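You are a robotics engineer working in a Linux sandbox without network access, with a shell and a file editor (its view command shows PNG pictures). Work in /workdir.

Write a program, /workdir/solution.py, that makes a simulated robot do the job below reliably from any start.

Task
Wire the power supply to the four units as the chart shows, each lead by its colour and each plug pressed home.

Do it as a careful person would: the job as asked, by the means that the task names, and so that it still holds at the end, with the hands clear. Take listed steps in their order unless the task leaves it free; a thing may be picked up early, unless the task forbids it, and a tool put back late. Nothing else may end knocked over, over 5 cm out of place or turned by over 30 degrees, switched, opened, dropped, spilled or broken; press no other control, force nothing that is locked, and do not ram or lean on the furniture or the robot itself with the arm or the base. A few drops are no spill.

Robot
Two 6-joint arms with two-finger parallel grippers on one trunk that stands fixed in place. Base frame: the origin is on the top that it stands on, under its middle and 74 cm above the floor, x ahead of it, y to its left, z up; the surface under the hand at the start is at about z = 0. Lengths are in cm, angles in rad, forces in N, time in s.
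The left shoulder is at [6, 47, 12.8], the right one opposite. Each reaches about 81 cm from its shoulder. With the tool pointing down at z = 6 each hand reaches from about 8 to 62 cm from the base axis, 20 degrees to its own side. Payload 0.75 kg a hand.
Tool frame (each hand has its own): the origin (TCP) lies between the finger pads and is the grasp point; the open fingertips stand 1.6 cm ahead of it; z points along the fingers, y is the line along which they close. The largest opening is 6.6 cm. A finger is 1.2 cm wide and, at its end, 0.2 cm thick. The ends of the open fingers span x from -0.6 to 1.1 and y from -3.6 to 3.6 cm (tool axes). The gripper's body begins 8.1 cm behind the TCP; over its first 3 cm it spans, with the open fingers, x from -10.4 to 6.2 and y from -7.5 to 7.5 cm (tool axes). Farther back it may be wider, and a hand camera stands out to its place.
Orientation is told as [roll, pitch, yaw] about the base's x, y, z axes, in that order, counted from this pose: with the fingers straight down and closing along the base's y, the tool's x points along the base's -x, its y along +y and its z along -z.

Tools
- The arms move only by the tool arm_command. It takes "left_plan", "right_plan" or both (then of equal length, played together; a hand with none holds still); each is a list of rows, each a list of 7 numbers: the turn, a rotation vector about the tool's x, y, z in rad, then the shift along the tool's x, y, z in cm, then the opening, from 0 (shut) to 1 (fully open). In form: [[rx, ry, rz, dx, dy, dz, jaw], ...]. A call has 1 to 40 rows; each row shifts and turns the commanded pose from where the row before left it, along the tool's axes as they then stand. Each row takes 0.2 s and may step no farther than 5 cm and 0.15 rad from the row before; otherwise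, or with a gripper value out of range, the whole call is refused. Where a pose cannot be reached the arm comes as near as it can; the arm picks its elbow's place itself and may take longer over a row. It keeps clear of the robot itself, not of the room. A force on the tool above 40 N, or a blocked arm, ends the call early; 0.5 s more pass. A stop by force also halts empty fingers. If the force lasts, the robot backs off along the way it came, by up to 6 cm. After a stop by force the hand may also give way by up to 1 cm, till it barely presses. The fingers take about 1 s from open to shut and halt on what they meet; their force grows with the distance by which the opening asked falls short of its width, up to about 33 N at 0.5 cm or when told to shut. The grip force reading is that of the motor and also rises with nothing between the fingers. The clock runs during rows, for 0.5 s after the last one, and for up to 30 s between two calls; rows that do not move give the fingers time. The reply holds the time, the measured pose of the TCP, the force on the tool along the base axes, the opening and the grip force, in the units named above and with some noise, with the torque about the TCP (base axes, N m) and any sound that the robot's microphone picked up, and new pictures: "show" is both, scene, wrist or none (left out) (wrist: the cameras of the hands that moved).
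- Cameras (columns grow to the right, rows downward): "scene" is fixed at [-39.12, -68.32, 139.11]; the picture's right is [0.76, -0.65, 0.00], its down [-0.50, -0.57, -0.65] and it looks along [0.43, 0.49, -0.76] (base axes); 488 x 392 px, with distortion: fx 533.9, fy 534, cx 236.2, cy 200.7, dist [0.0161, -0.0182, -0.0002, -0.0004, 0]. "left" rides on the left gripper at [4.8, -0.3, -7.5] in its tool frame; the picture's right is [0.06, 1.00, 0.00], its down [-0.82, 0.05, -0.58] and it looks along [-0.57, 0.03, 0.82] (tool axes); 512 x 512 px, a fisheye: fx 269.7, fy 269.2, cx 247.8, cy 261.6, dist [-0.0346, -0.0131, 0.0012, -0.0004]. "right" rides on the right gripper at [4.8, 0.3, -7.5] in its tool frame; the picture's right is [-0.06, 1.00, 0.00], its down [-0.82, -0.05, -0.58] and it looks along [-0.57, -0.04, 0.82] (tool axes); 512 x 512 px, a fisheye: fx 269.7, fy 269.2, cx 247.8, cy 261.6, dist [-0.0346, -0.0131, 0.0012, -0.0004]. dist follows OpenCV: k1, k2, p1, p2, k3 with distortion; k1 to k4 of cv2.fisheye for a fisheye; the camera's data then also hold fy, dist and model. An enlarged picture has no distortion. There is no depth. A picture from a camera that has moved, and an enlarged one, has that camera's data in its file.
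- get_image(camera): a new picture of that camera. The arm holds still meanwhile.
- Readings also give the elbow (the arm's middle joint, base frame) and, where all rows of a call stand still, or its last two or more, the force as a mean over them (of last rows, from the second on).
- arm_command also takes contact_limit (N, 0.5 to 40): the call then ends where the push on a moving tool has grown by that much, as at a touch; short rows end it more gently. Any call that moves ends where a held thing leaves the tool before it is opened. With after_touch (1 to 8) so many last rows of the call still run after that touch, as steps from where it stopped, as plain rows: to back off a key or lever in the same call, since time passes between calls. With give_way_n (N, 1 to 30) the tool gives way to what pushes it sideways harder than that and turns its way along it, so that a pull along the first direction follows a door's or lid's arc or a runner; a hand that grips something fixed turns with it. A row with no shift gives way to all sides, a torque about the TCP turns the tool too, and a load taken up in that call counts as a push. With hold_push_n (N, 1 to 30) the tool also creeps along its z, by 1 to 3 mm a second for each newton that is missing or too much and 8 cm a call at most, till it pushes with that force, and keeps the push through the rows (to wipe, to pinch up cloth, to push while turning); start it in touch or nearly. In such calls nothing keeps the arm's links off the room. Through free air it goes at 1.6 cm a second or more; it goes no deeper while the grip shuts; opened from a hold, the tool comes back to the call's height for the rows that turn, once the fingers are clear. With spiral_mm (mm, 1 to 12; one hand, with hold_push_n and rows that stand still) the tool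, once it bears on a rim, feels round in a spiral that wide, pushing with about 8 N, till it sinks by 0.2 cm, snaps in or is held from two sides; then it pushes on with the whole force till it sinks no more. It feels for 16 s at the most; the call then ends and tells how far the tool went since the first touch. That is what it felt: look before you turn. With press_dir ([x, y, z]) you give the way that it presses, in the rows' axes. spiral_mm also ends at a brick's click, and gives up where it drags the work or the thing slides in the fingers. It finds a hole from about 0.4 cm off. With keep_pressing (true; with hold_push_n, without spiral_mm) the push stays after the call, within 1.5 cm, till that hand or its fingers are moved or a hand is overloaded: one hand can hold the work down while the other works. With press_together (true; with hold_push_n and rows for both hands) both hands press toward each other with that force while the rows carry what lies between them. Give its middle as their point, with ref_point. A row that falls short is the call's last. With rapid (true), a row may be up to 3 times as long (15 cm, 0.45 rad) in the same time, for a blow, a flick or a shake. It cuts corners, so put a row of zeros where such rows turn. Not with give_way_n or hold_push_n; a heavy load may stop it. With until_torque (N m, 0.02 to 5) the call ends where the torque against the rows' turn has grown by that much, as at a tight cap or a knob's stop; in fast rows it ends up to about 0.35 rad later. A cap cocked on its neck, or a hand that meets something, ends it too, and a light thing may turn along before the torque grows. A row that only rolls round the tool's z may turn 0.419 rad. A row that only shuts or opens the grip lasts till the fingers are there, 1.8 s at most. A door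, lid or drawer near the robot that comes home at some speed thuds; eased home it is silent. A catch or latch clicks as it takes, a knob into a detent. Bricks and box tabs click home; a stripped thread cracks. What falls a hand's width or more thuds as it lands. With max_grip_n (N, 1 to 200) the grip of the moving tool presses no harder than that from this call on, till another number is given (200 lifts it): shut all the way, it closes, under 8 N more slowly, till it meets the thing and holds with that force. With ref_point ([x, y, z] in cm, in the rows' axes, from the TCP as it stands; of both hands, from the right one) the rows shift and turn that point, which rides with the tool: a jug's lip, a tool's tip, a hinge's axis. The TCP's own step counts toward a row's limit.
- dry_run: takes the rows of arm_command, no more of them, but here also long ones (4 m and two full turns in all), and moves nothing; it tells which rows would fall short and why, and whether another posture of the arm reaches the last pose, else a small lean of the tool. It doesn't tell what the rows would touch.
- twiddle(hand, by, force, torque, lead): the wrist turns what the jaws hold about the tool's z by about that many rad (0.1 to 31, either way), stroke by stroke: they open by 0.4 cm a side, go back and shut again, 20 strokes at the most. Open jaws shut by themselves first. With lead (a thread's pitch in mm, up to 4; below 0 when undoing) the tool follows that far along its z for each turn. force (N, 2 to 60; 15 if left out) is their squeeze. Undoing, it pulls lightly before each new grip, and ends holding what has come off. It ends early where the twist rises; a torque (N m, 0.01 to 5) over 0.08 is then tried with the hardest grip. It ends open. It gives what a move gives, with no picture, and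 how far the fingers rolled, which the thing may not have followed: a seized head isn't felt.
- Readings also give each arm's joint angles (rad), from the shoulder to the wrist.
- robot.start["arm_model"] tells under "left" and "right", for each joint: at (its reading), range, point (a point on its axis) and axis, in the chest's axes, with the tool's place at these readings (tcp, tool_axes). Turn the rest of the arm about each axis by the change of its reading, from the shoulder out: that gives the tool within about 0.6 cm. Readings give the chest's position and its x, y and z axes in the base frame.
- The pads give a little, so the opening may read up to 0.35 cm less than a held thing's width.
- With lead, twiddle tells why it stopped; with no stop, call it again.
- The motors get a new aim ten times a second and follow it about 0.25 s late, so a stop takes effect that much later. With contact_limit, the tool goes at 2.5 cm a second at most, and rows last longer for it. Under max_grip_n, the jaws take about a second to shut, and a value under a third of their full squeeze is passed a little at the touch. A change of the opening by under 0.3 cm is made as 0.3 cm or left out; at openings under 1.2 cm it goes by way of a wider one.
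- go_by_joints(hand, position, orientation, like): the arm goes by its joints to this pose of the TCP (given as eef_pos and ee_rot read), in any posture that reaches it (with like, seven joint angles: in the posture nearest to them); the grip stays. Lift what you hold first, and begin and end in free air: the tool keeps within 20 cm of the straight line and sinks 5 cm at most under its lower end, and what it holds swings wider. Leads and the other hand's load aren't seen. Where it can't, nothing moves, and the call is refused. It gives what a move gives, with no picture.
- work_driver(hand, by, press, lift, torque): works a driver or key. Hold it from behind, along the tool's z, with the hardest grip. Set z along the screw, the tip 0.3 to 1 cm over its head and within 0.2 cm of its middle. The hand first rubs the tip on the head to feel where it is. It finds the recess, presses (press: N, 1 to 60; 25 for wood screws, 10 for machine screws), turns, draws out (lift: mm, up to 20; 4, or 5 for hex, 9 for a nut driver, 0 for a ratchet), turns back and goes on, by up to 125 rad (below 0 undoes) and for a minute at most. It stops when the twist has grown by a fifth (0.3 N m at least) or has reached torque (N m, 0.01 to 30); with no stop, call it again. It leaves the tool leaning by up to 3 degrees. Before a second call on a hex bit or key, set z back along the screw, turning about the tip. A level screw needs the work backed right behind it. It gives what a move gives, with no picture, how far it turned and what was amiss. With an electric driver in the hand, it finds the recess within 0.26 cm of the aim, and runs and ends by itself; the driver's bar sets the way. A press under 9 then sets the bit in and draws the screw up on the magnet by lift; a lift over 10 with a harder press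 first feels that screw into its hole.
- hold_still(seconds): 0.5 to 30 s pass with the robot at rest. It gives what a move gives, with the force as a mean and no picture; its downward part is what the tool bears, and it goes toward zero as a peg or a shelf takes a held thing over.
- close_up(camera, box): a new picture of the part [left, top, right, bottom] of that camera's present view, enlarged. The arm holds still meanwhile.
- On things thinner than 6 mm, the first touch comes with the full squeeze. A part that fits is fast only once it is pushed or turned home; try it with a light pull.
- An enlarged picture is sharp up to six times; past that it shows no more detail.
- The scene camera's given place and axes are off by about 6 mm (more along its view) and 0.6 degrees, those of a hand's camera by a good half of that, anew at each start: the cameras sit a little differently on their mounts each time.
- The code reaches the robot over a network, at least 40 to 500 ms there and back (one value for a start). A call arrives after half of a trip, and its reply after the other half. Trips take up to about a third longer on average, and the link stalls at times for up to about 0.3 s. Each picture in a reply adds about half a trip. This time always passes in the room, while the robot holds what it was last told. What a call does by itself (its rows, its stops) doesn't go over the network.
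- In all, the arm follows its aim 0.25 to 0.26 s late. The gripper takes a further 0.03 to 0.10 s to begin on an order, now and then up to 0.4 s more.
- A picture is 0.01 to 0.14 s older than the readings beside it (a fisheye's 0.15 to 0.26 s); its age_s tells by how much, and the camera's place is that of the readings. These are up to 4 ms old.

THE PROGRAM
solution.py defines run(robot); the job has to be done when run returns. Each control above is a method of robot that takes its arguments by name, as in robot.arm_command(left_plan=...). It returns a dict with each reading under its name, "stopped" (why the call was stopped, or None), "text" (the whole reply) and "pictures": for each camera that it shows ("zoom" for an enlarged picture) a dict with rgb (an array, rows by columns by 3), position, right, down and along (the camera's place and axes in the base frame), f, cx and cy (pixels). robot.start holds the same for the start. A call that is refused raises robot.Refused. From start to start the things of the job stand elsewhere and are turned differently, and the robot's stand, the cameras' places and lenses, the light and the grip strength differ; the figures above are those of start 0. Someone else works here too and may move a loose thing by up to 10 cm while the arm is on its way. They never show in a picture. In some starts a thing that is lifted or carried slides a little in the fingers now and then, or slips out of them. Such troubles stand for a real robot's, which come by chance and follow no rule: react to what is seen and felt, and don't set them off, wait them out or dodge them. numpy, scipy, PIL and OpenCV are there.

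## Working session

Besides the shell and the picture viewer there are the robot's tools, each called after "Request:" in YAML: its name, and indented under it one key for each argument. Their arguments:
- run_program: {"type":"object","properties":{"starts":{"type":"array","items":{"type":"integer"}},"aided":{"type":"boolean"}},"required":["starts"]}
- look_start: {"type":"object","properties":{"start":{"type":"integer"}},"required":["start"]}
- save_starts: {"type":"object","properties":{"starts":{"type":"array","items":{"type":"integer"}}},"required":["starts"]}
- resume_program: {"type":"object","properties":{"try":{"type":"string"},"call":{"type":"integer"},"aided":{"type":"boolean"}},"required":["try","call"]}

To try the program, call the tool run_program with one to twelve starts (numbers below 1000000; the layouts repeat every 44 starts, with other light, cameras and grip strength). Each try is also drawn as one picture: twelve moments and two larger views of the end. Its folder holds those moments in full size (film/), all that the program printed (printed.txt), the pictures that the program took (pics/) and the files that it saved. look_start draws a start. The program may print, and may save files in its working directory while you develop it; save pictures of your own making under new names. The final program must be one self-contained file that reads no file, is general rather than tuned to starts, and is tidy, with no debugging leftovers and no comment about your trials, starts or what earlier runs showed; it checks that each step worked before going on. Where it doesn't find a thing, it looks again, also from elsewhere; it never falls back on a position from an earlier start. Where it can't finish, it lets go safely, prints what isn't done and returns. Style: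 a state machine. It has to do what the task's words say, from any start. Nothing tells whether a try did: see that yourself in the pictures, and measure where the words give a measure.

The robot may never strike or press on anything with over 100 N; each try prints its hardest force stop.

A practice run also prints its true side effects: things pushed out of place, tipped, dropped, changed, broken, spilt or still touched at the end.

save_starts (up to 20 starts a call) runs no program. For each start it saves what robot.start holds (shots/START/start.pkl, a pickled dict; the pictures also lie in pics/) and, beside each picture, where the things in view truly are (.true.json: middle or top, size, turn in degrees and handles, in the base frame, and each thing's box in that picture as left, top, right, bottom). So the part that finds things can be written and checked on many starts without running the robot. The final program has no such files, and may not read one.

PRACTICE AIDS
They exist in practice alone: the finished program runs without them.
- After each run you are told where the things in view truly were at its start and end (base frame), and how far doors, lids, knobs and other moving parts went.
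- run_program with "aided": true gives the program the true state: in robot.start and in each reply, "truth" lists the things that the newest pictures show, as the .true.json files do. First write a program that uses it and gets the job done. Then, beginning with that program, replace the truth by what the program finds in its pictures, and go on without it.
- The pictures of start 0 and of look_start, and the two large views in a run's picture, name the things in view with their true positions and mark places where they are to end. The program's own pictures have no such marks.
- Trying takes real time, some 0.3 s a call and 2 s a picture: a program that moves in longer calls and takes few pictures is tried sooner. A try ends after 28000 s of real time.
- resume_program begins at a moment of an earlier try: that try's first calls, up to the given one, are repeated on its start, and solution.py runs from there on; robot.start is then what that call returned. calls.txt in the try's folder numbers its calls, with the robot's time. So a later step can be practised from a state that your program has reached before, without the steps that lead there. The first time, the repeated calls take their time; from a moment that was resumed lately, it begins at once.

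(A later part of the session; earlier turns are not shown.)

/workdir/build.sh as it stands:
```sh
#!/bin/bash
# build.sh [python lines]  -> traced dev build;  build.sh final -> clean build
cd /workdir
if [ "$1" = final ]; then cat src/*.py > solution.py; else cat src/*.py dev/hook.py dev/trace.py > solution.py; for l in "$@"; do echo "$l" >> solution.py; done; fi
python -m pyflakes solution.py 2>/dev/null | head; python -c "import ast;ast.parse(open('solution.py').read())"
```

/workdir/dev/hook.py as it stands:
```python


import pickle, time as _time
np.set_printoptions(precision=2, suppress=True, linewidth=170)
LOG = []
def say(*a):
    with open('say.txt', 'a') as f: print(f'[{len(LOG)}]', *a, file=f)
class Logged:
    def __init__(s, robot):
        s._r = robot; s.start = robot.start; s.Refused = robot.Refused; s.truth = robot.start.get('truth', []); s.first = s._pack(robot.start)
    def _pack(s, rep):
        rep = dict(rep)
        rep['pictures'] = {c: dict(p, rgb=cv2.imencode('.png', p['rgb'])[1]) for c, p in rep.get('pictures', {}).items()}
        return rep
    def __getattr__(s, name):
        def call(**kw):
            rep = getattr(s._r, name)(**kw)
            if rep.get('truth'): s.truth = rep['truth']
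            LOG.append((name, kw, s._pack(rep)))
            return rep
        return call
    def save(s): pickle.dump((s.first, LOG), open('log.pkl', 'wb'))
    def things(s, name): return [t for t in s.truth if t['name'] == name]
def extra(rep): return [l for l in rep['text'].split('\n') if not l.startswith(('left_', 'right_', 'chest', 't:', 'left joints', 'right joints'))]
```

```bash
cd /workdir && cat src/60_room.py src/65_planner.py
```

```text
# ---------------------------------------------------------------- what the hand must keep clear of

# Balls that fill the hand: x, y, z in tool axes and radius. A finger's y counts from its pad.
FINGER_BALLS = np.array([(x, y, z, r) for xs, y, z, r in (
    ((-0.3, 0.45), 0.05, 1.3, 0.3), ((-0.45, 0.6), 0.2, 0.45, 0.45), ((-0.7, 0.7), 0.35, -0.6, 0.65),
    ((-1.0, 0.9), 0.65, -2.0, 0.9), ((-1.4, 1.2), 1.3, -3.9, 1.25), ((-0.7, 0.6), 1.6, -6.0, 1.4)) for x in xs])
HAND_BALLS = np.array([(x, y, -8.25, 1.35) for x in (-2.2, 1.4) for y in np.linspace(-6.3, 6.3, 7)]
                      + [(x, y, z, 1.9) for x, z in ((-9.0, -11.3), (-7.0, -12.6), (-9.2, -13.0)) for y in (-0.8, 0.8)]
                      + [(4.9, 0, -8.0, 1.45), (3.3, 0, -9.2, 1.1), (-4.5, 0, -11.0, 1.6)]
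                      + [(0, 0, -11.5, 3.3), (0, 0, -15.5, 3.3), (0, 0, -20.0, 4.0)])
BULK_BALLS = np.array([(0, y, z, r) for ys, z, r in (((-2.5, 2.5), -1.0, 2.0), ((-3.5, 3.5), -5.0, 3.0),
                                                     ((-5.0, 0.0, 5.0), -8.5, 3.2)) for y in ys]
                      + [(4.5, 0, -8.0, 2.0), (-7.5, 0, -12.0, 3.8), (0, 0, -13.5, 4.0), (0, 0, -20.0, 4.5)])
FOREARM_RADIUS = 4.0

# This far to the right of the base's middle the bench holds things of other jobs, up to this height.
WORKPLACE_END, CLUTTER = 42.0, 10.0


def hand_balls(opening, held=None):
    balls = [(FINGER_BALLS + [0, opening / 2, 0, 0]) * [1, side, 1, 1] for side in (1, -1)] + [HAND_BALLS]
    if held is not None:
        balls.append(np.c_[held.at(np.array([-1.8, -0.7, 0.7, 2.0])), [0.4, 0.65, 0.65, 0.3]])
    return np.vstack(balls)


def arm_bulk(kinematics, pose):
    """A few large balls round the hand and the forearm, as the other arm has to mind them."""
    _, elbow, wrist, _ = kinematics.solve(pose.R, pose.p)
    return np.vstack([np.c_[pose(BULK_BALLS[:, :3]), BULK_BALLS[:, 3]],
                      np.c_[np.linspace(wrist, elbow, 6), np.full(6, FOREARM_RADIUS)]]) + [0, 0, 0, 1.5]


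def beyond(excess):
    """Distance to a solid, from how far a point lies beyond each of its faces."""
    return norm(np.maximum(excess, 0), axis=-1) + np.minimum(excess.max(axis=-1), 0)


class Room:
    """The machine base, the chart, the robot's own stands and the leads, as far as they are known."""

    def __init__(self, calibration):
        self.calibration, self.chart = calibration, None
        self.seated, self.other_arm = {}, np.zeros((0, 4))
        self.loose = {colour: [] for colour in HUES}
        self.stands = [(0.0, 0.0, 5.7, 10.5), (-1.0, 0.0, 3.2, 40.0)]
        for kinematics in calibration.kinematics.values():
            x, y, _ = kinematics.shoulder
            self.stands += [(x, y, 11.0, 1.2), (x, y, 7.5, 17.0), (x - 10, y, 10.0, 10.0), (x - 19, y, 11.0, 10.0)]

    def supposing(self, colour, loose, number=None):
        """The room as it would be with that lead's loose plugs elsewhere, and one more in the socket number."""
        room = copy.copy(self)
        room.loose = {**self.loose, colour: loose}
        room.seated = self.seated if number is None else {**self.seated, number: colour}
        return room

    def beside(self, kinematics, pose):
        """The room with that arm in it, its tool at pose."""
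        room = copy.copy(self)
        room.other_arm = arm_bulk(kinematics, pose)
        return room

    def socket(self, number):
        return self.calibration.base()(SOCKETS[number])

    def home(self, number):
        """A plug as it sits when it is pressed home in that socket."""
        return Plug(self.socket(number) + (PIN_TIP - HOME_DEPTH) * UP, -UP)

    def plugs(self, colour):
        return [self.home(number) for number, own in self.seated.items() if own == colour] + self.loose[colour]

    def cords(self, colours=HUES):
        pairs = [self.plugs(colour) for colour in colours]
        return [cord_between(*pair) for pair in pairs if len(pair) == 2]

    def twin(self, colour, plug):
        return next((other for other in self.plugs(colour) if other is not plug), None)

    def foot_within(self, run, margin):
        """The foot of the base that stands inside the cord's loop or within margin of it; None if there is none."""
        for foot in self.calibration.base()(FEET):
            inside = cv2.pointPolygonTest(run[:, None, :2].astype(np.float32), foot[:2].tolist(), True)
            if inside > -margin and norm(run[[0, -1]] - foot, axis=1).sum() < CORD_LENGTH and run[:, 2].min() < 2:
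                return foot
        return None

    def under_plate(self, points):
        return np.all(np.abs(self.calibration.base().local(points)) < BLOCKS[1, 1], axis=-1)

    def on_bench(self, points):
        """Whether the points lie well inside the bench's edges, which pass behind and beside the left arm's stand."""
        x, y, _ = self.calibration.kinematics["left"].shoulder
        return (points[..., 0] > x - 2) & (points[..., 1] < y + 2)

    def to_base(self, points):
        local = self.calibration.base().local(points)[..., None, :]
        return beyond(np.maximum(BLOCKS[:, 0] - local, local - BLOCKS[:, 1])).min(axis=-1)

    def to_chart(self, points):
        """Until the chart has been seen, all the space behind the base is kept free for it."""
        chart = self.chart or self.calibration.base() @ Pose(p=[0, BLOCKS[1, 1, 1] - CHART_FRONT, 0])
        x, y, z = np.moveaxis(chart.local(points), -1, 0)
        face = np.maximum(z * np.cos(CHART_LEAN) - (y - CHART_FRONT) * np.sin(CHART_LEAN), z - CHART_HEIGHT)
        return beyond(np.stack([np.abs(x) - CHART_HALF_WIDTH * (1 if self.chart else 2), face], axis=-1))

    def to_cords(self, points, colours=HUES):
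        return cdist(points, np.concatenate(self.cords(colours) + [np.full((1, 3), 1e3)])).min(axis=1)

    def distance(self, points, but=None):
        """From the points to the nearest hard thing other than the table and the plug at the place but."""
        points = np.asarray(points, float)
        nearest = np.minimum(self.to_base(points), self.to_chart(points))
        along = self.calibration.base().local(points)[..., 0]
        nearest = np.minimum(nearest, beyond(np.stack([WORKPLACE_END - along, points[..., 2] - CLUTTER], axis=-1)))
        for x, y, radius, height in self.stands:
            excess = np.stack([norm(points[..., :2] - [x, y], axis=-1) - radius, points[..., 2] - height], axis=-1)
            nearest = np.minimum(nearest, beyond(excess))
        to_arm = cdist(points.reshape(-1, 3), self.other_arm[:, :3]) - self.other_arm[:, 3]
        nearest = np.minimum(nearest, to_arm.min(axis=1, initial=np.inf).reshape(nearest.shape))
        for plug in itertools.chain(*map(self.plugs, HUES)):
            if but is None or norm(plug.centre - but) > 1.1:
                along = np.clip((points - plug.centre) @ plug.axis, -1.7, 1.3)
                nearest = np.minimum(nearest, norm(points - plug.at(along), axis=-1) - BODY_RADIUS)
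        return nearest


# ---------------------------------------------------------------- planning for one arm

# A grasp's angle lies between the fingers and the plug's pin, which then points to the camera's side.
SEATING_ANGLES = rad([28, 36, 44, 52, 58, 64])
CARRYING_ANGLES = rad([40, 52, 70, 90, 105, -70, -90, -105])
FINGERTIP, PINCH_OPENING, FULL_OPENING, APPROACH = 1.6, 2.6, 6.6, 7.0
RELIEF_GRIP, HOVER, TETHER = -1.93, 3.7, 20.0
Grasp = namedtuple("Grasp", "cost pose angle")


def stacked(poses):
    return np.array([pose.R for pose in poses]), np.array([pose.p for pose in poses])


def grasp_pose(plug, closing, angle):
    """The tool round the plug, closing about along the given line, as deep as what it rests on lets it go."""
    y = unit(closing - (closing @ plug.axis) * plug.axis)
    if abs(plug.axis[2]) < 0.6 and abs(y[2]) < 0.2:
        flat = unit(np.cross(UP, plug.axis))
        y = flat * np.sign(flat @ y)
    z = np.cos(angle) * plug.axis + np.sin(angle) * np.cross(plug.axis, y)
    R = np.column_stack([np.cross(y, z), y, z])
    middle = plug.at(-0.15)
    lowest = middle[2] - plug.floor + min(-0.6 * R[2, 0], 0.8 * R[2, 0]) - abs(y[2]) * PINCH_OPENING / 2
    depth = np.clip((lowest + 0.1) / max(-z[2], 0.1), 0.0, 0.55)
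    return Pose(R, middle - (FINGERTIP - depth) * z)


def lying_grasp(angle):
    """The grasp of a plug that lies on the table at the origin, pointing along x, and that plug as it is held."""
    plug = Plug(BODY_RADIUS * UP, [1, 0, 0])
    pose = grasp_pose(plug, np.array([0, -np.sign(angle), 0]), angle)
    return pose, plug.moved(pose.inverse())


def grasp_angle(held):
    return np.arctan2(held.axis[0], held.axis[2])


def bite(held):
    """How far the fingertips' corners reach beyond the held plug's axis."""
    onward = np.sign(held.axis[0]) * np.cross(held.axis, [0.0, 1.0, 0.0])
    return np.max((FINGER_HULL[:2] - held.centre) @ onward)


def held_by_relief(angle):
    """The plug in the tool's frame with the fingertips round its strain relief, where they bear on its shoulder."""
    axis = np.array([np.sin(angle), 0.0, np.cos(angle)])
    return Plug(np.array([0.45, 0.0, 1.3]) - RELIEF_GRIP * axis, axis)


def seating_pose(held, plug, turned):
    """The tool's pose, near the axes turned, that puts the held plug (tool frame) where plug is."""
    R = turn_onto(turned @ held.axis, plug.axis) @ turned
    return Pose(R, plug.centre - R @ held.centre)


def cord_side(R):
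    """The level direction in which the cord leaves a hand that holds a plug with its pin to the camera's side."""
    return unit(np.cross(R[..., 1], UP))


def winding_cost(angle):
    """A cord that is drawn this far round from the cord's side wraps the fingers and hides the pin."""
    return np.clip((np.abs(angle) - rad(60)) / rad(40), 0, 4) ** 2


def carrying_cost(anchor, start, start_side, end, end_side):
    """The cost of the winding that a cord tied at anchor gets on the direct way from start to end."""
    swing = wrapped(heading_of(anchor - end) - heading_of(anchor - start))
    wound = wrapped(heading_of(anchor - start) - heading_of(start_side)) + swing \
        - wrapped(heading_of(end_side) - heading_of(start_side))
    return winding_cost(wound) + 0.3 * winding_cost(swing)


class Planner:
    """Rates tool poses and ways between them for one arm; the lower a cost the better, inf is impossible."""

    def __init__(self, room, kinematics):
        self.room, self.kinematics = room, kinematics

    def strain(self, R, p):
        q, _, _, spare = self.kinematics.solve(R, p)
        to_limit = np.minimum(q - self.kinematics.low, self.kinematics.high - q).min(axis=-1)
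        slack = np.stack([(spare - 1.2) / 6, (to_limit - 0.08) / 0.3, (q[..., 4] - 0.2) / 0.4])
        return np.where(slack.min(axis=0) > 0, np.sum(np.clip(1 - slack, 0, 1) ** 2, axis=0), np.inf)

    def _balls(self, R, p, opening, held):
        balls = hand_balls(opening, held)
        _, elbow, wrist, _ = self.kinematics.solve(R, p)
        forearm = wrist[:, None] + np.array([0.2, 0.4, 0.6, 0.8])[:, None] * (elbow - wrist)[:, None]
        centres = np.concatenate([p[:, None] + np.einsum("nij,bj->nbi", R, balls[:, :3]), forearm], axis=1)
        return centres, np.r_[balls[:, 3], [FOREARM_RADIUS] * 4]

    def clearance(self, R, p, opening, held=None, but=None):
        """How far the hand stays from hard things; the fingers' ends alone may reach the table or the base's top."""
        centres, radii = self._balls(R, p, opening, held)
        centres[..., 2] += np.where(radii < 1.0, np.where(centres[..., 2] > TOP - 0.3, 0.7, 0.0), 0.0)
        above = centres[..., 2] + np.where(radii < 1.0, 1.0, 0.0)
        return (np.minimum(self.room.distance(centres, but), above) - radii).min(axis=1)

    def drop(self, pose, opening, held):
        """How far the hand can sink from pose before it or the held plug meets something."""
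        depths = np.arange(0.0, pose.p[2] + 1, 0.5)
        gaps = self.clearance(*stacked([pose.shifted(-depth * UP) for depth in depths]), opening, held)
        return depths[np.argmax(gaps < 1.5)]

    def brushing(self, R, p, opening, cords):
        """Roughly how many cm of the cords the hand would push aside."""
        raised = np.concatenate([cord[cord[:, 2] > 1.5] for cord in cords] + [np.zeros((0, 3))])
        if not len(raised):
            return np.zeros(len(p))
        centres, radii = self._balls(R, p, opening, None)
        gaps = (cdist(centres.reshape(-1, 3), raised).reshape(len(p), -1, len(raised)) - radii[:, None]).min(axis=1)
        return np.clip(1 - gaps / 2, 0, 1.5).sum(axis=1)

    def cost(self, R, p, opening=PINCH_OPENING, cords=(), but=None, room=0.25):
        total = self.strain(R, p)
        able = np.isfinite(total)
        if able.any():
            spare = self.clearance(R[able], p[able], opening, but=but) - room
            total[able] += np.where(spare > 0, 1 / (0.3 + np.clip(spare, 0, 3)), np.inf) \
                + 0.15 * self.brushing(R[able], p[able], opening, cords)
        return total

    def _with_access(self, R, p, shifts, cords, but):
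        """The cost of poses that the hand also has to reach from the shifted ones."""
        costs = self.cost(R, p, cords=cords, but=but)
        for shift in shifts:
            able = np.isfinite(costs)
            if able.any():
                costs[able] += 0.3 * self.cost(R[able], (p + shift)[able], cords=cords, but=but)
        return costs

    def grasp_costs(self, R, p, but=None):
        return self._with_access(R, p, (-APPROACH * R[..., 2], 5 * UP), self.room.cords(), but)

    def lying_costs(self, places, headings, angle):
        """The cost of that grasp for plugs lying at the places."""
        pose, spins = lying_grasp(angle)[0], turns_about(UP, headings)
        return self.grasp_costs(spins @ pose.R, places + spins @ pose.p)

    def grasps(self, plug, angles):
        """The best grasp of the plug at each of the angles that has one."""
        flat, other = across(plug.axis)
        closings = [np.cos(a) * flat + np.sin(a) * other for a in np.arange(24) * np.pi / 12]
        found = []
        for angle in angles:
            poses = [grasp_pose(plug, closing, angle) for closing in closings]
            R, p = stacked(poses)
            depth = FINGERTIP - np.sum((plug.centre - p) * R[..., 2], axis=1)
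            lowest = p[:, 2] + FINGERTIP * R[:, 2, 2] - np.abs(R[:, 2, 1]) * PINCH_OPENING / 2
            usable = (lowest > plug.floor - 0.2) & (depth > -0.1) & (R[:, 2, 2] < -0.35)
            costs = self.grasp_costs(R, p, plug.centre) + 2 * np.abs(R[:, 2, 1]) + 10 * np.clip(0.4 - depth, 0, None)
            costs[~usable] = np.inf
            if np.isfinite(costs.min()):
                found.append(Grasp(costs.min(), poses[costs.argmin()], angle))
        return found

    def seatings(self, number, held, partner=None):
        """Costs, axes and places of the tool, all round the socket, with the held plug pressed home."""
        home = self.room.home(number)
        R = turns_about(UP, np.arange(36) * np.pi / 18) @ turn_onto(held.axis, -UP)
        p = home.centre - R @ held.centre
        cords = self.room.cords() + ([] if partner is None else [cord_between(home, self.room.home(partner))])
        return self._with_access(R, p, (2 * HOVER * UP, -APPROACH * R[..., 2]), cords, home.centre), R, p

    def _leg(self, start, end, style):
        """Tool poses from start to end: straight, by the joints, or straight but turned as by the joints."""
        q0, q1 = (self.kinematics.solve(pose.R, pose.p)[0] for pose in (start, end))
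        offset = start.offset_to(end)
        count = int(max(norm(offset[:3]) / 3, norm(offset[3:]) / 0.13,
                        0 if style == "straight" else np.abs(q1 - q0).max() / 0.13)) + 1
        shares = np.arange(1, count + 1) / count
        if style == "straight":
            return [start.nudged(offset * share) for share in shares]
        swung = [self.kinematics.forward(q0 + (q1 - q0) * share)[0] for share in shares[:-1]] + [end]
        if style == "joints":
            return swung
        return [Pose(pose.R, start.p + offset[:3] * share) for pose, share in zip(swung, shares)]

    def _raised(self, R, p, height):
        """The pose lifted to that height, and drawn in toward the shoulder where the arm is too short for that."""
        if height <= p[2]:
            return Pose(R, p)
        p = np.array([p[0], p[1], height])
        lacking = max(0.0, 2.5 - self.kinematics.solve(R, p)[3])
        return Pose(R, p + 1.5 * lacking * unit((self.kinematics.shoulder - p) * [1, 1, 0]))

    def _ways(self, start, goal, heights, bulge):
        """Ways that rise to one of the heights, cross, bulging forward, and come down; the hand may turn as it rises."""
        def crossing(first):
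            poses = self._leg(first, last, style)
            detours = bulge * np.sin(np.linspace(0, np.pi, len(poses) + 1)[1:])
            return [pose.shifted([detour, 0, 0]) for pose, detour in zip(poses, detours)] \
                + self._leg(last, goal, "straight")

        clear = start.shifted(4 * UP)
        for height, style in itertools.product(heights, ("straight", "turned", "joints")):
            above, last = self._raised(start.R, start.p, height), self._raised(goal.R, goal.p, height)
            yield self._leg(start, above, "straight") + crossing(above)
            if height > clear.p[2] + 4:
                for R in (goal.R, turn_onto(start.R[:, 2], -UP) @ start.R):
                    above = self._raised(R, start.p, height)
                    yield self._leg(start, clear, "straight") + self._leg(clear, above, style) + crossing(above)

    def route(self, start, goal, opening, held=None, anchor=None, heights=(0, 12, 15, 19, 24, 30, 36), bulge=0.0):
        """The best free way from start to goal, with the held plug's cord ending at anchor; None if there is none.

        An anchor above the base's top is a seated plug, which must not be pulled at."""
        ends = self.clearance(*stacked([start, goal]), opening, held)
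        if ends[1] < -0.5:
            return None
        cords, best, least = self.room.cords(), None, np.inf
        for poses in self._ways(start, goal, heights, bulge):
            R, p = stacked([start] + poses)
            q, _, _, spare = self.kinematics.solve(R, p)
            if (spare[1:].min() < 0.8 or q[1:, 4].min() < 0.12 or np.abs(np.diff(q, axis=0)).max() > 0.45
                    or np.any(q[1:] < self.kinematics.low + 0.05) or np.any(q[1:] > self.kinematics.high - 0.05)):
                continue
            needed = np.minimum(1.2, np.minimum(ends[0] + 0.1 * norm(p - start.p, axis=1),
                                                ends[1] + 0.1 * norm(p - goal.p, axis=1)) - 0.4)
            gaps = self.clearance(R, p, opening, held)
            if np.any(gaps < needed):
                continue
            cost = 0.1 * len(poses) + 0.06 * np.sum(np.clip(4 - gaps, 0, 4) ** 2) \
                + 0.25 * self.brushing(R, p, opening, cords).sum()
            if anchor is not None:
                stretch = norm(p + R @ held.at(RELIEF_END) - anchor, axis=1)
                if anchor[2] > TOP + 2 and stretch.max() > max(TETHER + 3, stretch[0] + 0.5):
                    continue
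                cost += np.clip(stretch - TETHER + 1, 0, None).sum()
                wound = wrapped(heading_of(anchor - p) - heading_of(held.axis[0] * cord_side(R)))
                cost += winding_cost(np.unwrap(wound)).max()
            if cost < least:
                best, least = poses, cost
        if best is None and bulge < 10:
            return self.route(start, goal, opening, held, anchor, heights, bulge + 6)
        return best

    def viewpoints(self, start, target, distance, mount, taken=(), pitches=(42, 20, 0, -20)):
        """Costs and tool poses that show target from that far, unlike the sight lines taken; the handiest first."""
        sight = np.array([-np.sin(rad(18)), 0.0, np.cos(rad(18))])
        R = np.array([tool_axes(yaw, pitch) for yaw in np.arange(12) * np.pi / 6 for pitch in rad(pitches)])
        eyes = target - distance * R @ sight
        p = eyes - R @ mount.p
        now = self.kinematics.solve(start.R, start.p)[0]
        costs = self.cost(R, p, FULL_OPENING, self.room.cords() * 4, room=2.0) \
            + 0.4 * np.abs(self.kinematics.solve(R, p)[0] - now).max(axis=1) + 0.02 * norm(p - start.p, axis=1) \
            + 3 * np.array([behind_blocks(self.room.calibration.base(), eye, target) for eye in eyes])
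        for line in taken:
            costs += 6 * np.clip(1 - angle_between(target - eyes, line) / rad(35), 0, 1)
        return [(costs[k], Pose(R[k], p[k])) for k in np.argsort(costs) if np.isfinite(costs[k])]
```

```bash
cd /workdir && cat src/67_tactics.py src/70_arm.py src/75_cell.py
```

```text
# ---------------------------------------------------------------- planning for a lead

# A plug that is held this high and leans makes its cord fall to the lower side; the twin hangs free, this far aside.
HANG_HEIGHT, HANG_ASIDE, HANG_LEANS = 31.0, 7.0, rad([55, 30])
# The twin meets the table this far from the socket, and its cord then draws it in to the second distance.
TOUCHDOWN_REACH, LANDING_REACH = 21.5, 17.0
RELAY_COST, FOOT_LIFT, UNIT_OPENING, UNIT_GRIP_DEPTH = 7.0, 1.8, 6.2, 1.2
Plan = namedtuple("Plan", "cost side plug grasp socket spot lift overhang", defaults=(None, None, None, 0.0))
Delivery = namedtuple("Delivery", "cost seat touchdown twin", defaults=(None, None))
Lift = namedtuple("Lift", "cost side grip tilt")


def awkwardness(angle):
    """Grasps near this angle give the hand's camera the best view of pin and socket."""
    return ((angle - rad(48)) / rad(16)) ** 2


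def hanging_length(lean):
    """From the middle of a plug that leans so far from upright down to the tip of its hanging twin."""
    return CORD_LENGTH + 2 * PIN_TIP + RELIEF_END * np.cos(lean) - 6 * (1 - np.sin(lean / 2))


class Tactics:
    """Decides which arm takes which plug of a lead, and whether to a socket or first to a handier spot."""

    def __init__(self, room, colour, sockets, foot=None):
        self.room, self.colour, self.sockets, self.foot = room, colour, sockets, foot
        self.open = [number for number in sockets if number not in room.seated]
        self.kinematics = room.calibration.kinematics
        self.cleared, self.spots, self.landings = room.supposing(colour, []), {}, {}

    def _partner(self, number):
        return sum(self.sockets) - number

    def _crowding(self, places):
        """The cost of letting a plug lie at each of the places."""
        free = self.cleared.distance(places + BODY_RADIUS * UP)
        cost = 4 * np.clip(1 - (free - 3) / 5, 0, 1) ** 2 + 3 * np.clip(1 - self.cleared.to_cords(places) / 5, 0, 1)
        return np.where((free > 3) & self.room.on_bench(places), cost, np.inf)

    def _seatings(self, planner, number, held):
        partner = self._partner(number)
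        return planner.seatings(number, held, partner if partner in planner.room.seated else None)

    def _readiness(self, room, places, headings, numbers):
        """The cost of getting a plug that lies so into one of the sockets, straight away or by way of a relay."""
        best = np.full(len(places), 20.0)
        for planner in (Planner(room, kinematics) for kinematics in self.kinematics.values()):
            for angle in SEATING_ANGLES[2:]:
                grasping = planner.lying_costs(places, headings, angle) + awkwardness(angle)
                for number in numbers:
                    costs, R, p = self._seatings(planner, number, lying_grasp(angle)[1])
                    if self._partner(number) in room.seated:
                        costs = costs + carrying_cost(room.socket(self._partner(number)), places[:, None],
                                                      -level(headings)[:, None], p, cord_side(R))
                    best = np.minimum(best, grasping + costs.min(axis=-1))
            for angle in rad([90, -90]):
                best = np.minimum(best, planner.lying_costs(places, headings, angle) + RELAY_COST)
        return best

    # ------------------------------------------------------------ straight to a socket

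    def _landings(self, number):
        """The best places and headings for the twin while the first plug goes into that socket, and their costs.

        They keep the cord stretched, as a slack loop topples and drags the twin along."""
        bearings = np.arange(36) * np.pi / 18
        places, outer = (self.room.socket(number) * [1, 1, 0] + reach * level(bearings)
                         for reach in (LANDING_REACH, TOUCHDOWN_REACH))
        costs = self._crowding(places) + 0.4 * np.minimum(self._crowding(outer), 8)
        free = np.isfinite(costs)
        skews = rad([-40, -20, 0, 20, 40])
        ready = self._readiness(self.room.supposing(self.colour, [], number), np.repeat(places[free], 5, axis=0),
                                (bearings[free, None] + skews).ravel(), [self._partner(number)])
        costs[free] += 0.6 * ready.reshape(-1, 5).mean(axis=1)
        best = np.argsort(costs)[:12]
        return places[best], bearings[best], costs[best]

    def _touchdowns(self, planner, held, places, bearings):
        """For each landing, the cost, axes and place of the best tool pose at which the twin meets the table there."""
        skews, leans = (grid.ravel() for grid in np.meshgrid(rad([-70, -35, 0, 35, 70]), HANG_LEANS))
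        yaws = (bearings[:, None] + skews).ravel()
        R = np.array([tool_axes(yaw, lean - grasp_angle(held)) for yaw, lean in zip(yaws, itertools.cycle(leans))])
        tips = places + (TOUCHDOWN_REACH - LANDING_REACH) * level(bearings)
        p = (tips[:, None] + hanging_length(leans)[:, None] * UP).reshape(-1, 3) - HANG_ASIDE * level(yaws) \
            - R @ held.centre
        costs = 0.3 * sum(planner.cost(R, at, room=2.0) for at in (p, p * [1, 1, 0] + HANG_HEIGHT * UP))
        costs = costs.reshape(len(places), -1) + 0.6 * skews ** 2 + 0.6 * (leans.max() - leans)
        best = costs.argmin(axis=1) + len(skews) * np.arange(len(places))
        return costs.min(axis=1), R[best], p[best]

    def delivery(self, side, tool, held, number):
        """The best tool pose for seating the held plug and, if its twin hangs from it, for letting that down."""
        planner = Planner(self.cleared, self.kinematics[side])
        costs, R, p = self._seatings(planner, number, held)
        if len(self.open) == 1:
            costs += carrying_cost(self.room.socket(self._partner(number)), tool.p, cord_side(tool.R), p, cord_side(R))
        if len(self.open) == 1 or np.isinf(costs.min()):
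            return Delivery(costs.min(), Pose(R[costs.argmin()], p[costs.argmin()]))
        if number not in self.landings:
            self.landings[number] = self._landings(number)
        places, bearings, landing_costs = self.landings[number]
        hanging_costs, hanging_R, hanging_p = self._touchdowns(planner, held, places, bearings)
        swings = planner.kinematics.solve(R, p)[0][:, None] - planner.kinematics.solve(hanging_R, hanging_p)[0]
        total = costs[:, None] + landing_costs + hanging_costs + 0.1 * np.abs(swings).max(axis=2) ** 3 \
            + winding_cost(wrapped(bearings - heading_of(cord_side(R))[:, None]))
        k, j = np.unravel_index(np.argmin(total), total.shape)
        return Delivery(total[k, j], Pose(R[k], p[k]), Pose(hanging_R[j], hanging_p[j]),
                        Plug(places[j] + BODY_RADIUS * UP, level(bearings[j])))

    def _grasps(self, plugs, angles):
        for side, plug in itertools.product(SIDES, plugs):
            for grasp in Planner(self.room, self.kinematics[side]).grasps(plug, angles):
                yield side, plug, grasp

    def direct_plans(self):
        plans, grasps = [], list(self._grasps(self.room.loose[self.colour], SEATING_ANGLES))
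        for (side, plug, grasp), number in itertools.product(grasps, self.open):
            delivery = self.delivery(side, grasp.pose, plug.moved(grasp.pose.inverse()), number)
            plans.append(Plan(grasp.cost + awkwardness(grasp.angle) + delivery.cost, side, plug, grasp, number))
        return [plan for plan in plans if np.isfinite(plan.cost)]

    # ------------------------------------------------------------ to another spot on the table

    def _spots(self, plug):
        """Places and headings within the cord's easy reach, and the cost of laying the plug down so.

        A cord that runs round a foot is drawn out till it is too short for that."""
        twin = self.room.twin(self.colour, plug) or plug
        reaches = [12.0, 15.0, 18.0, 20.0] if self.foot is None else [18.0, 21.0, 24.0]
        grid = np.meshgrid(np.arange(24) * np.pi / 12, reaches, rad([-75, -50, -25, 0, 25, 50, 75]))
        bearings, reach, skews = (values.ravel() for values in grid)
        places, headings = twin.at(RELIEF_END) * [1, 1, 0] + reach[:, None] * level(bearings), bearings + skews
        costs = self._crowding(places) + 0.04 * norm(places - plug.centre, axis=1) + 0.5 * np.abs(skews) \
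            + 0.3 * angle_between(level(headings), plug.axis) + 0.15 * np.abs(reach - 18)
        if self.foot is not None:
            detour = norm(twin.at(RELIEF_END) - self.foot) \
                + norm(places + RELIEF_END * level(headings) - self.foot, axis=1) - CORD_LENGTH
            costs += np.where(detour > -2, 1.5 * np.clip(2 - detour, 0, None), np.inf)
        best = np.argsort(costs)[:min(300, np.isfinite(costs).sum())]
        places, headings, costs = places[best], headings[best], costs[best]
        return places, headings, costs + (self.foot is None) * self._readiness(self.cleared, places, headings, self.open)

    def resting_place(self, side, plug, angle, overhang=0.0):
        """The cost of the best spot for a plug that is grasped at that angle, so far behind it, and the plug there."""
        if plug not in self.spots:
            self.spots[plug] = self._spots(plug)
        places, headings, costs = self.spots[plug]
        planner = Planner(self.cleared, self.kinematics[side])
        costs = costs + planner.lying_costs(places - overhang * level(headings), headings, angle)
        if not np.isfinite(costs).any():
            return np.inf, None
        k = np.argmin(costs)
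        return costs[k], Plug(places[k] + BODY_RADIUS * UP, level(headings[k]))

    def relay_plans(self):
        plans = []
        for side, plug, grasp in self._grasps(self.room.loose[self.colour], CARRYING_ANGLES):
            cost, spot = self.resting_place(side, plug, grasp.angle)
            plans += [] if spot is None else [Plan(grasp.cost + cost, side, plug, grasp, spot=spot)]
        return plans

    def tugging_plans(self, plug, run, sure):
        """Plans for moving the plug by its cord, which runs so from it; sure tells which of these points are."""
        plans = []
        for k in np.flatnonzero(sure[1:10]) + 1:
            piece, overhang = Plug(run[k], run[k - 1] - run[k + 1]), k - RELIEF_END
            for side, _, grasp in self._grasps([piece], CARRYING_ANGLES[1:]):
                cost, spot = self.resting_place(side, plug, grasp.angle, overhang)
                if spot is not None:
                    plans.append(Plan(grasp.cost + cost + 0.4 * k, side, plug, grasp, spot=spot, overhang=overhang))
        return plans

    # ------------------------------------------------------------ out from behind a foot

    def _lifts(self):
        """Holds on a unit that tilt the foot off the table: a front foot about the rear ones, a rear foot sideways."""
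        base = self.room.calibration.base()
        x, y, _ = base.local(self.foot)
        column = np.sign(x) * COLUMNS[-1]
        place, hinge = ([-column, -7.9], [x, -y, 0]) if y < 0 else ([column, -2.1], [-x, y, 0])
        lever = np.array([x, y, 0]) - hinge
        R = turn(np.cross(lever, UP) * FOOT_LIFT / (lever @ lever))
        tilt = Pose(R, hinge - R @ hinge)
        for side, yaw, pitch in itertools.product(SIDES, rad([90, -90]), rad([-40, -20, 0, 20, 40])):
            R = tool_axes(yaw, pitch)
            grip = Pose(R, np.r_[place, TOP - UNIT_GRIP_DEPTH / 2] - (FINGERTIP - UNIT_GRIP_DEPTH / 2) * R[:, 2])
            poses = stacked([(base @ grip).shifted(height * UP) for height in (2.5, APPROACH)])
            cost = Planner(self.room, self.kinematics[side]).cost(*poses, UNIT_OPENING, self.room.cords()).sum()
            if np.isfinite(cost):
                yield Lift(cost + 2 * pitch ** 2, side, grip, tilt)

    def freeing_plans(self):
        """Plans in which one hand tilts the base while the other draws the lead out."""
        plans, lifts = [], sorted(self._lifts(), key=lambda lift: lift.cost)
        for lift in itertools.chain(*([lift for lift in lifts if lift.side == side][:2] for side in SIDES)):
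            room = self.room.beside(self.kinematics[lift.side], self.room.calibration.base() @ lift.grip)
            plans += [plan._replace(cost=plan.cost + lift.cost, lift=lift)
                      for plan in Tactics(room, self.colour, self.sockets, self.foot).relay_plans()
                      if plan.side != lift.side]
        return plans


# ---------------------------------------------------------------- moving an arm

class Setback(Exception):
    """A step did not come off as planned."""


def reading_of(reply, side):
    R = Rotation.from_euler("xyz", reply[side + "_ee_rot"]).as_matrix() @ FINGERS_DOWN
    return Pose(R, reply[side + "_eef_pos"])


def row_between(start, end, jaw):
    step = start.inverse() @ end
    return [float(value) for value in (*rotvec_of(step.R), *step.p, jaw)]


class Arm:
    """Moves one arm to true poses. aim is the commanded pose, which the soft joints trail."""

    def __init__(self, cell, side):
        self.cell, self.side = cell, side
        self.kinematics = cell.calibration.kinematics[side]
        self.aim, self.aim_is_sure = self.reading(), True
        self.jaw = min(1.0, self.opening() / FULL_OPENING)
        self.held = None

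    @property
    def other(self):
        return self.cell.arms[SIDES[1 - SIDES.index(self.side)]]

    @property
    def planner(self):
        return Planner(self.cell.room.beside(self.other.kinematics, self.other.tool()), self.kinematics)

    def reading(self):
        return reading_of(self.cell.reply, self.side)

    def joints(self):
        return np.array(self.cell.reply[self.side + "_joint angles"])[JOINTS]

    def opening(self):
        return self.cell.reply[self.side + "_opening"]

    def push(self):
        """The upward force on the tool, friction included."""
        return self.cell.reply[self.side + "_contact_force"][2]

    def tool(self):
        return self.cell.calibration.tool(self.side, self.reading(), self.joints())

    def plug(self):
        return self.held.moved(self.tool())

    def _aim_for(self, pose):
        q = self.kinematics.solve(pose.R, pose.p)[0] - self.cell.calibration.offsets(self.side)
        return self.kinematics.forward(q)[0]

    def _command(self, rows, **options):
        self.cell.reply = self.cell.robot.arm_command(**{self.side + "_plan": rows}, **options)
        self.jaw = rows[-1][6]
        if self.cell.reply["stopped"] or "out of reach" in self.cell.reply["text"]:
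            self.aim, self.aim_is_sure = self.reading(), False
            raise Setback(f"the {self.side} arm was stopped")

    def _follow(self, aims, opening=None, stride=4.0, rest=0):
        """Commands the aims in turn, in rows of at most stride that ease in and out."""
        jaw = self.jaw if opening is None else opening / FULL_OPENING
        aims = [self.aim] + aims
        offsets = np.array([a.offset_to(b) for a, b in zip(aims, aims[1:])])
        lengths = np.maximum(norm(offsets[:, :3], axis=1) / stride, norm(offsets[:, 3:], axis=1) / 0.14) + 1e-6
        marks = np.r_[0, np.cumsum(lengths)]
        pace = np.ones(int(marks[-1]) + 1) if marks[-1] < 2 else np.r_[0.5, np.ones(int(marks[-1])), 0.5]
        steps = [self.aim]
        for mark in np.cumsum(pace) / pace.sum() * marks[-1]:
            k = min(np.searchsorted(marks, mark) - 1, len(lengths) - 1)
            steps.append(aims[k].nudged(offsets[k] * (mark - marks[k]) / lengths[k]))
        steps += [steps[-1]] * rest
        for first in range(0, len(steps) - 1, 40):
            part = steps[first:first + 41]
            self.aim = part[-1]
            self._command([row_between(a, b, jaw) for a, b in zip(part, part[1:])])

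    def nudge(self, shift, spin=(0, 0, 0), opening=None, stride=1.0):
        """Shifts and turns the commanded pose (base axes)."""
        self._follow([self.aim.nudged(np.r_[shift, spin])], opening, stride)

    def steer(self, pose, gain=1.0, stride=1.5):
        """Moves the commanded pose by what the tool still lacks of pose."""
        offset = gain * self.tool().offset_to(pose)
        self.nudge(offset[:3], offset[3:], stride=stride)

    def glide(self, pose, opening=None, stride=3.0, rest=0):
        """Goes straight to pose, without regard to the room."""
        self._follow([self._aim_for(pose)], opening, stride, rest)

    def travel(self, pose, opening=None, stride=4.0, rest=0, **limits):
        """Goes to pose by a free way."""
        self._regain_aim()
        width = self.opening() if opening is None else max(opening, self.opening())
        way = self.planner.route(self.tool(), pose, width, self.held, **limits)
        if way is None:
            raise Setback(f"the {self.side} arm has no free way")
        self._follow([self._aim_for(step) for step in way], opening, stride, rest)
        if norm(self.tool().p - pose.p) > 4:
            raise Setback(f"the {self.side} arm fell short")

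    def grip(self, opening):
        self._command([[0.0] * 6 + [opening / FULL_OPENING]])

    def holds(self, thinnest=0.1, thickest=FULL_OPENING):
        return self.jaw == 0 and thinnest < self.opening() < thickest

    def holds_plug(self):
        return self.holds(0.95, 1.35)

    def reckoning(self, view):
        """Takes places as the view shows them to where the arm's own readings put them."""
        return self.tool() @ self.cell.calibration.mount(self.side) @ view.pose.inverse()

    def relax(self):
        """Takes the commanded pose back to where the tool is, so that it no longer presses."""
        if not self.aim_is_sure:
            try:
                self._command([[0.0] * 3 + (-0.15 * UP @ self.tool().R).tolist() + [self.jaw]] * 4, contact_limit=0.5)
            except Setback:
                return
        self._follow([self.reading()], stride=0.5)

    def lean(self, more, offset):
        """Presses down by so many newtons more while the commanded pose also moves by offset."""
        step = offset + self.kinematics.give(self.joints(), -more * UP)
        self.nudge(step[:3], step[3:], stride=0.5)

    def bear_down(self, over, force, lowest):
        """Presses down with that force, kept plumb over that pose, unless the tool sinks to the height lowest."""
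        for _ in range(5):
            lacking = force - self.push()
            if self.tool().p[2] < lowest or lacking < 2.0:
                return
            self.lean(min(lacking, 6.5), 0.8 * self.tool().offset_to(over) * [1, 1, 0, 1, 1, 1])

    def _regain_aim(self):
        """Names the commanded pose outright where a stop has reset it or the wrist has flipped over."""
        read = self.reading()
        q = self.kinematics.solve(read.R, read.p)[0]
        if self.aim_is_sure and np.abs(q - self.joints()).max() < 0.5:
            return
        try:
            self.cell.reply = self.cell.robot.go_by_joints(
                hand=self.side, position=read.p.tolist(), like=np.insert(q, 2, 0.0).tolist(),
                orientation=Rotation.from_matrix(read.R @ FINGERS_DOWN).as_euler("xyz").tolist())
            self.aim, self.aim_is_sure = read, True
        except self.cell.robot.Refused:
            pass


# ---------------------------------------------------------------- the robot and what it sees

class Cell:
    """The two arms, their cameras, the running calibration and the room."""

    def __init__(self, robot):
        self.robot, self.reply = robot, robot.start
        start = robot.start
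        chest = Pose(Rotation.from_matrix(np.array(start["chest axes"]).T).as_matrix(), start["chest position"])
        kinematics = {side: Kinematics(start["arm_model"][side], chest) for side in SIDES}
        mounts = {side: reading_of(start, side).inverse() @ View(start["pictures"][side]).pose for side in SIDES}
        self.calibration = Calibration(kinematics, mounts)
        self.room = Room(self.calibration)
        self.arms = {side: Arm(self, side) for side in SIDES}
        self.finder = BaseFinder()

    def _hand_view(self, arm, picture, light=None):
        mount = self.calibration.mount(arm.side)
        view = View(picture, mount, arm.opening(), light)
        view.pose = arm.tool() @ mount
        return view

    def first_picture(self, arm):
        return self._hand_view(arm, self.robot.start["pictures"][arm.side])

    def picture(self, arm):
        return self._hand_view(arm, self.robot.get_image(camera=arm.side)["pictures"][arm.side])

    def look(self, arm):
        """A new picture from the arm's camera, placed by the base where that shows in it."""
        view = self.picture(arm)
        view.marks = self._sight_base(arm, view)
        if not view.marks and self._marks_due(view) >= 12 and self._seek_base(view, 13.0, 30):
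            view.marks = self._sight_base(arm, view)
        return view

    def _marks_due(self, view):
        marks = self.calibration.base()(np.c_[self.finder.marks[:, :2], np.full(len(self.finder.marks), TOP)])
        distance = norm(marks - view.pose.p, axis=1)
        return np.sum(view.shows(marks) & (distance < 36) & (view.pose.p[2] - TOP > 0.3 * distance))

    def _sight_base(self, arm, view):
        """Corrects the calibration and the view's pose by the base's print; returns how many marks agree."""
        calibration, read, q = self.calibration, arm.reading(), arm.joints()
        expected, _, cov = calibration.expect(arm.side, read, q)
        spread = 2 * np.sqrt(np.diag(cov)) + np.r_[[0.2] * 3, rad([0.5] * 3)]
        unsure = spread[3:].max() > rad(2.5)
        camera, marks, cov = self.finder.locate(view, expected, spread, reach=4.0 if unsure else 1.5,
                                                yaws=rad([-6, -3, 0, 3, 6] if unsure else [0]),
                                                tilts=rad([-3, 0, 3] if unsure else [0]))
        if len(marks) < (7 if unsure else 4):
            return 0
        if not calibration.observe(arm.side, read, q, camera, cov):
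            if len(marks) < 8:
                return 0
            calibration.place_base(calibration.base(), 1.5)
            if not calibration.observe(arm.side, read, q, camera, cov):
                return 0
        view.pose = calibration.base() @ camera
        return len(marks)

    def find_base(self, arm, view):
        """Searches the whole bench ahead of the robot for the base, whose units face the robot."""
        self.calibration.place_base(Pose(turn(UP * rad(-90)), [32.0, 5.0, 0.0]), 25.0)
        return self._seek_base(view, 25.0, 24) and self._sight_base(arm, view) > 0

    def _seek_base(self, view, reach, swing):
        """Searches the view for the base within reach and swing (degrees) of where it was thought to be."""
        prior = self.calibration.base().inverse() @ view.pose
        camera, marks, _ = self.finder.locate(view, prior, np.r_[[2.0] * 3, rad([4] * 3)], reach, enough=12,
                                              yaws=rad(np.arange(-swing, swing + 1, 3)), tilts=rad([-3, 0, 3]))
        if len(marks) < 10:
            return False
        base = view.pose @ camera.inverse()
        self.calibration.place_base(Pose(base.R, base(UP * TOP)), 3.0)
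        return True

    def close_up(self, arm, view, point, radius):
        """An enlarged picture of what lies within radius of point; the arm has not moved since view."""
        half = np.clip(view.focal[0] * radius / norm(point - view.pose.p), 42, 110)
        middle = np.clip(view.pixels(point), half, view.size - 1 - half)
        box = [int(value) for value in (*(middle - half), *(middle + half))]
        zoom = self._hand_view(arm, self.robot.close_up(camera=arm.side, box=box)["pictures"]["zoom"], view.light)
        zoom.pose, zoom.marks = view.pose, view.marks
        return zoom

    def viewpoints(self, arm, target, distance, **options):
        return arm.planner.viewpoints(arm.tool(), target, distance, self.calibration.mount(arm.side), **options)

    def visit(self, arm, viewpoints):
        """Looks from the cheapest of the viewpoints that the arm has a free way to; None if there is none."""
        for _, pose in sorted(viewpoints, key=lambda pair: pair[0])[:4]:
            if arm.planner.route(arm.tool(), pose, FULL_OPENING) is not None:
                arm.travel(pose, FULL_OPENING)
                return self.look(arm)
        return None

    def look_round(self, arm, target, distance, count=2):
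        """Views of target along different lines of sight."""
        views = []
        for _ in range(count):
            view = self.visit(arm, self.viewpoints(arm, target, distance, taken=[target - v.pose.p for v in views]))
            if view is not None:
                views.append(view)
        return views
```

```bash
cd /workdir && ./build.sh "STOP['calls']=900"
```

```text
(no output)
```

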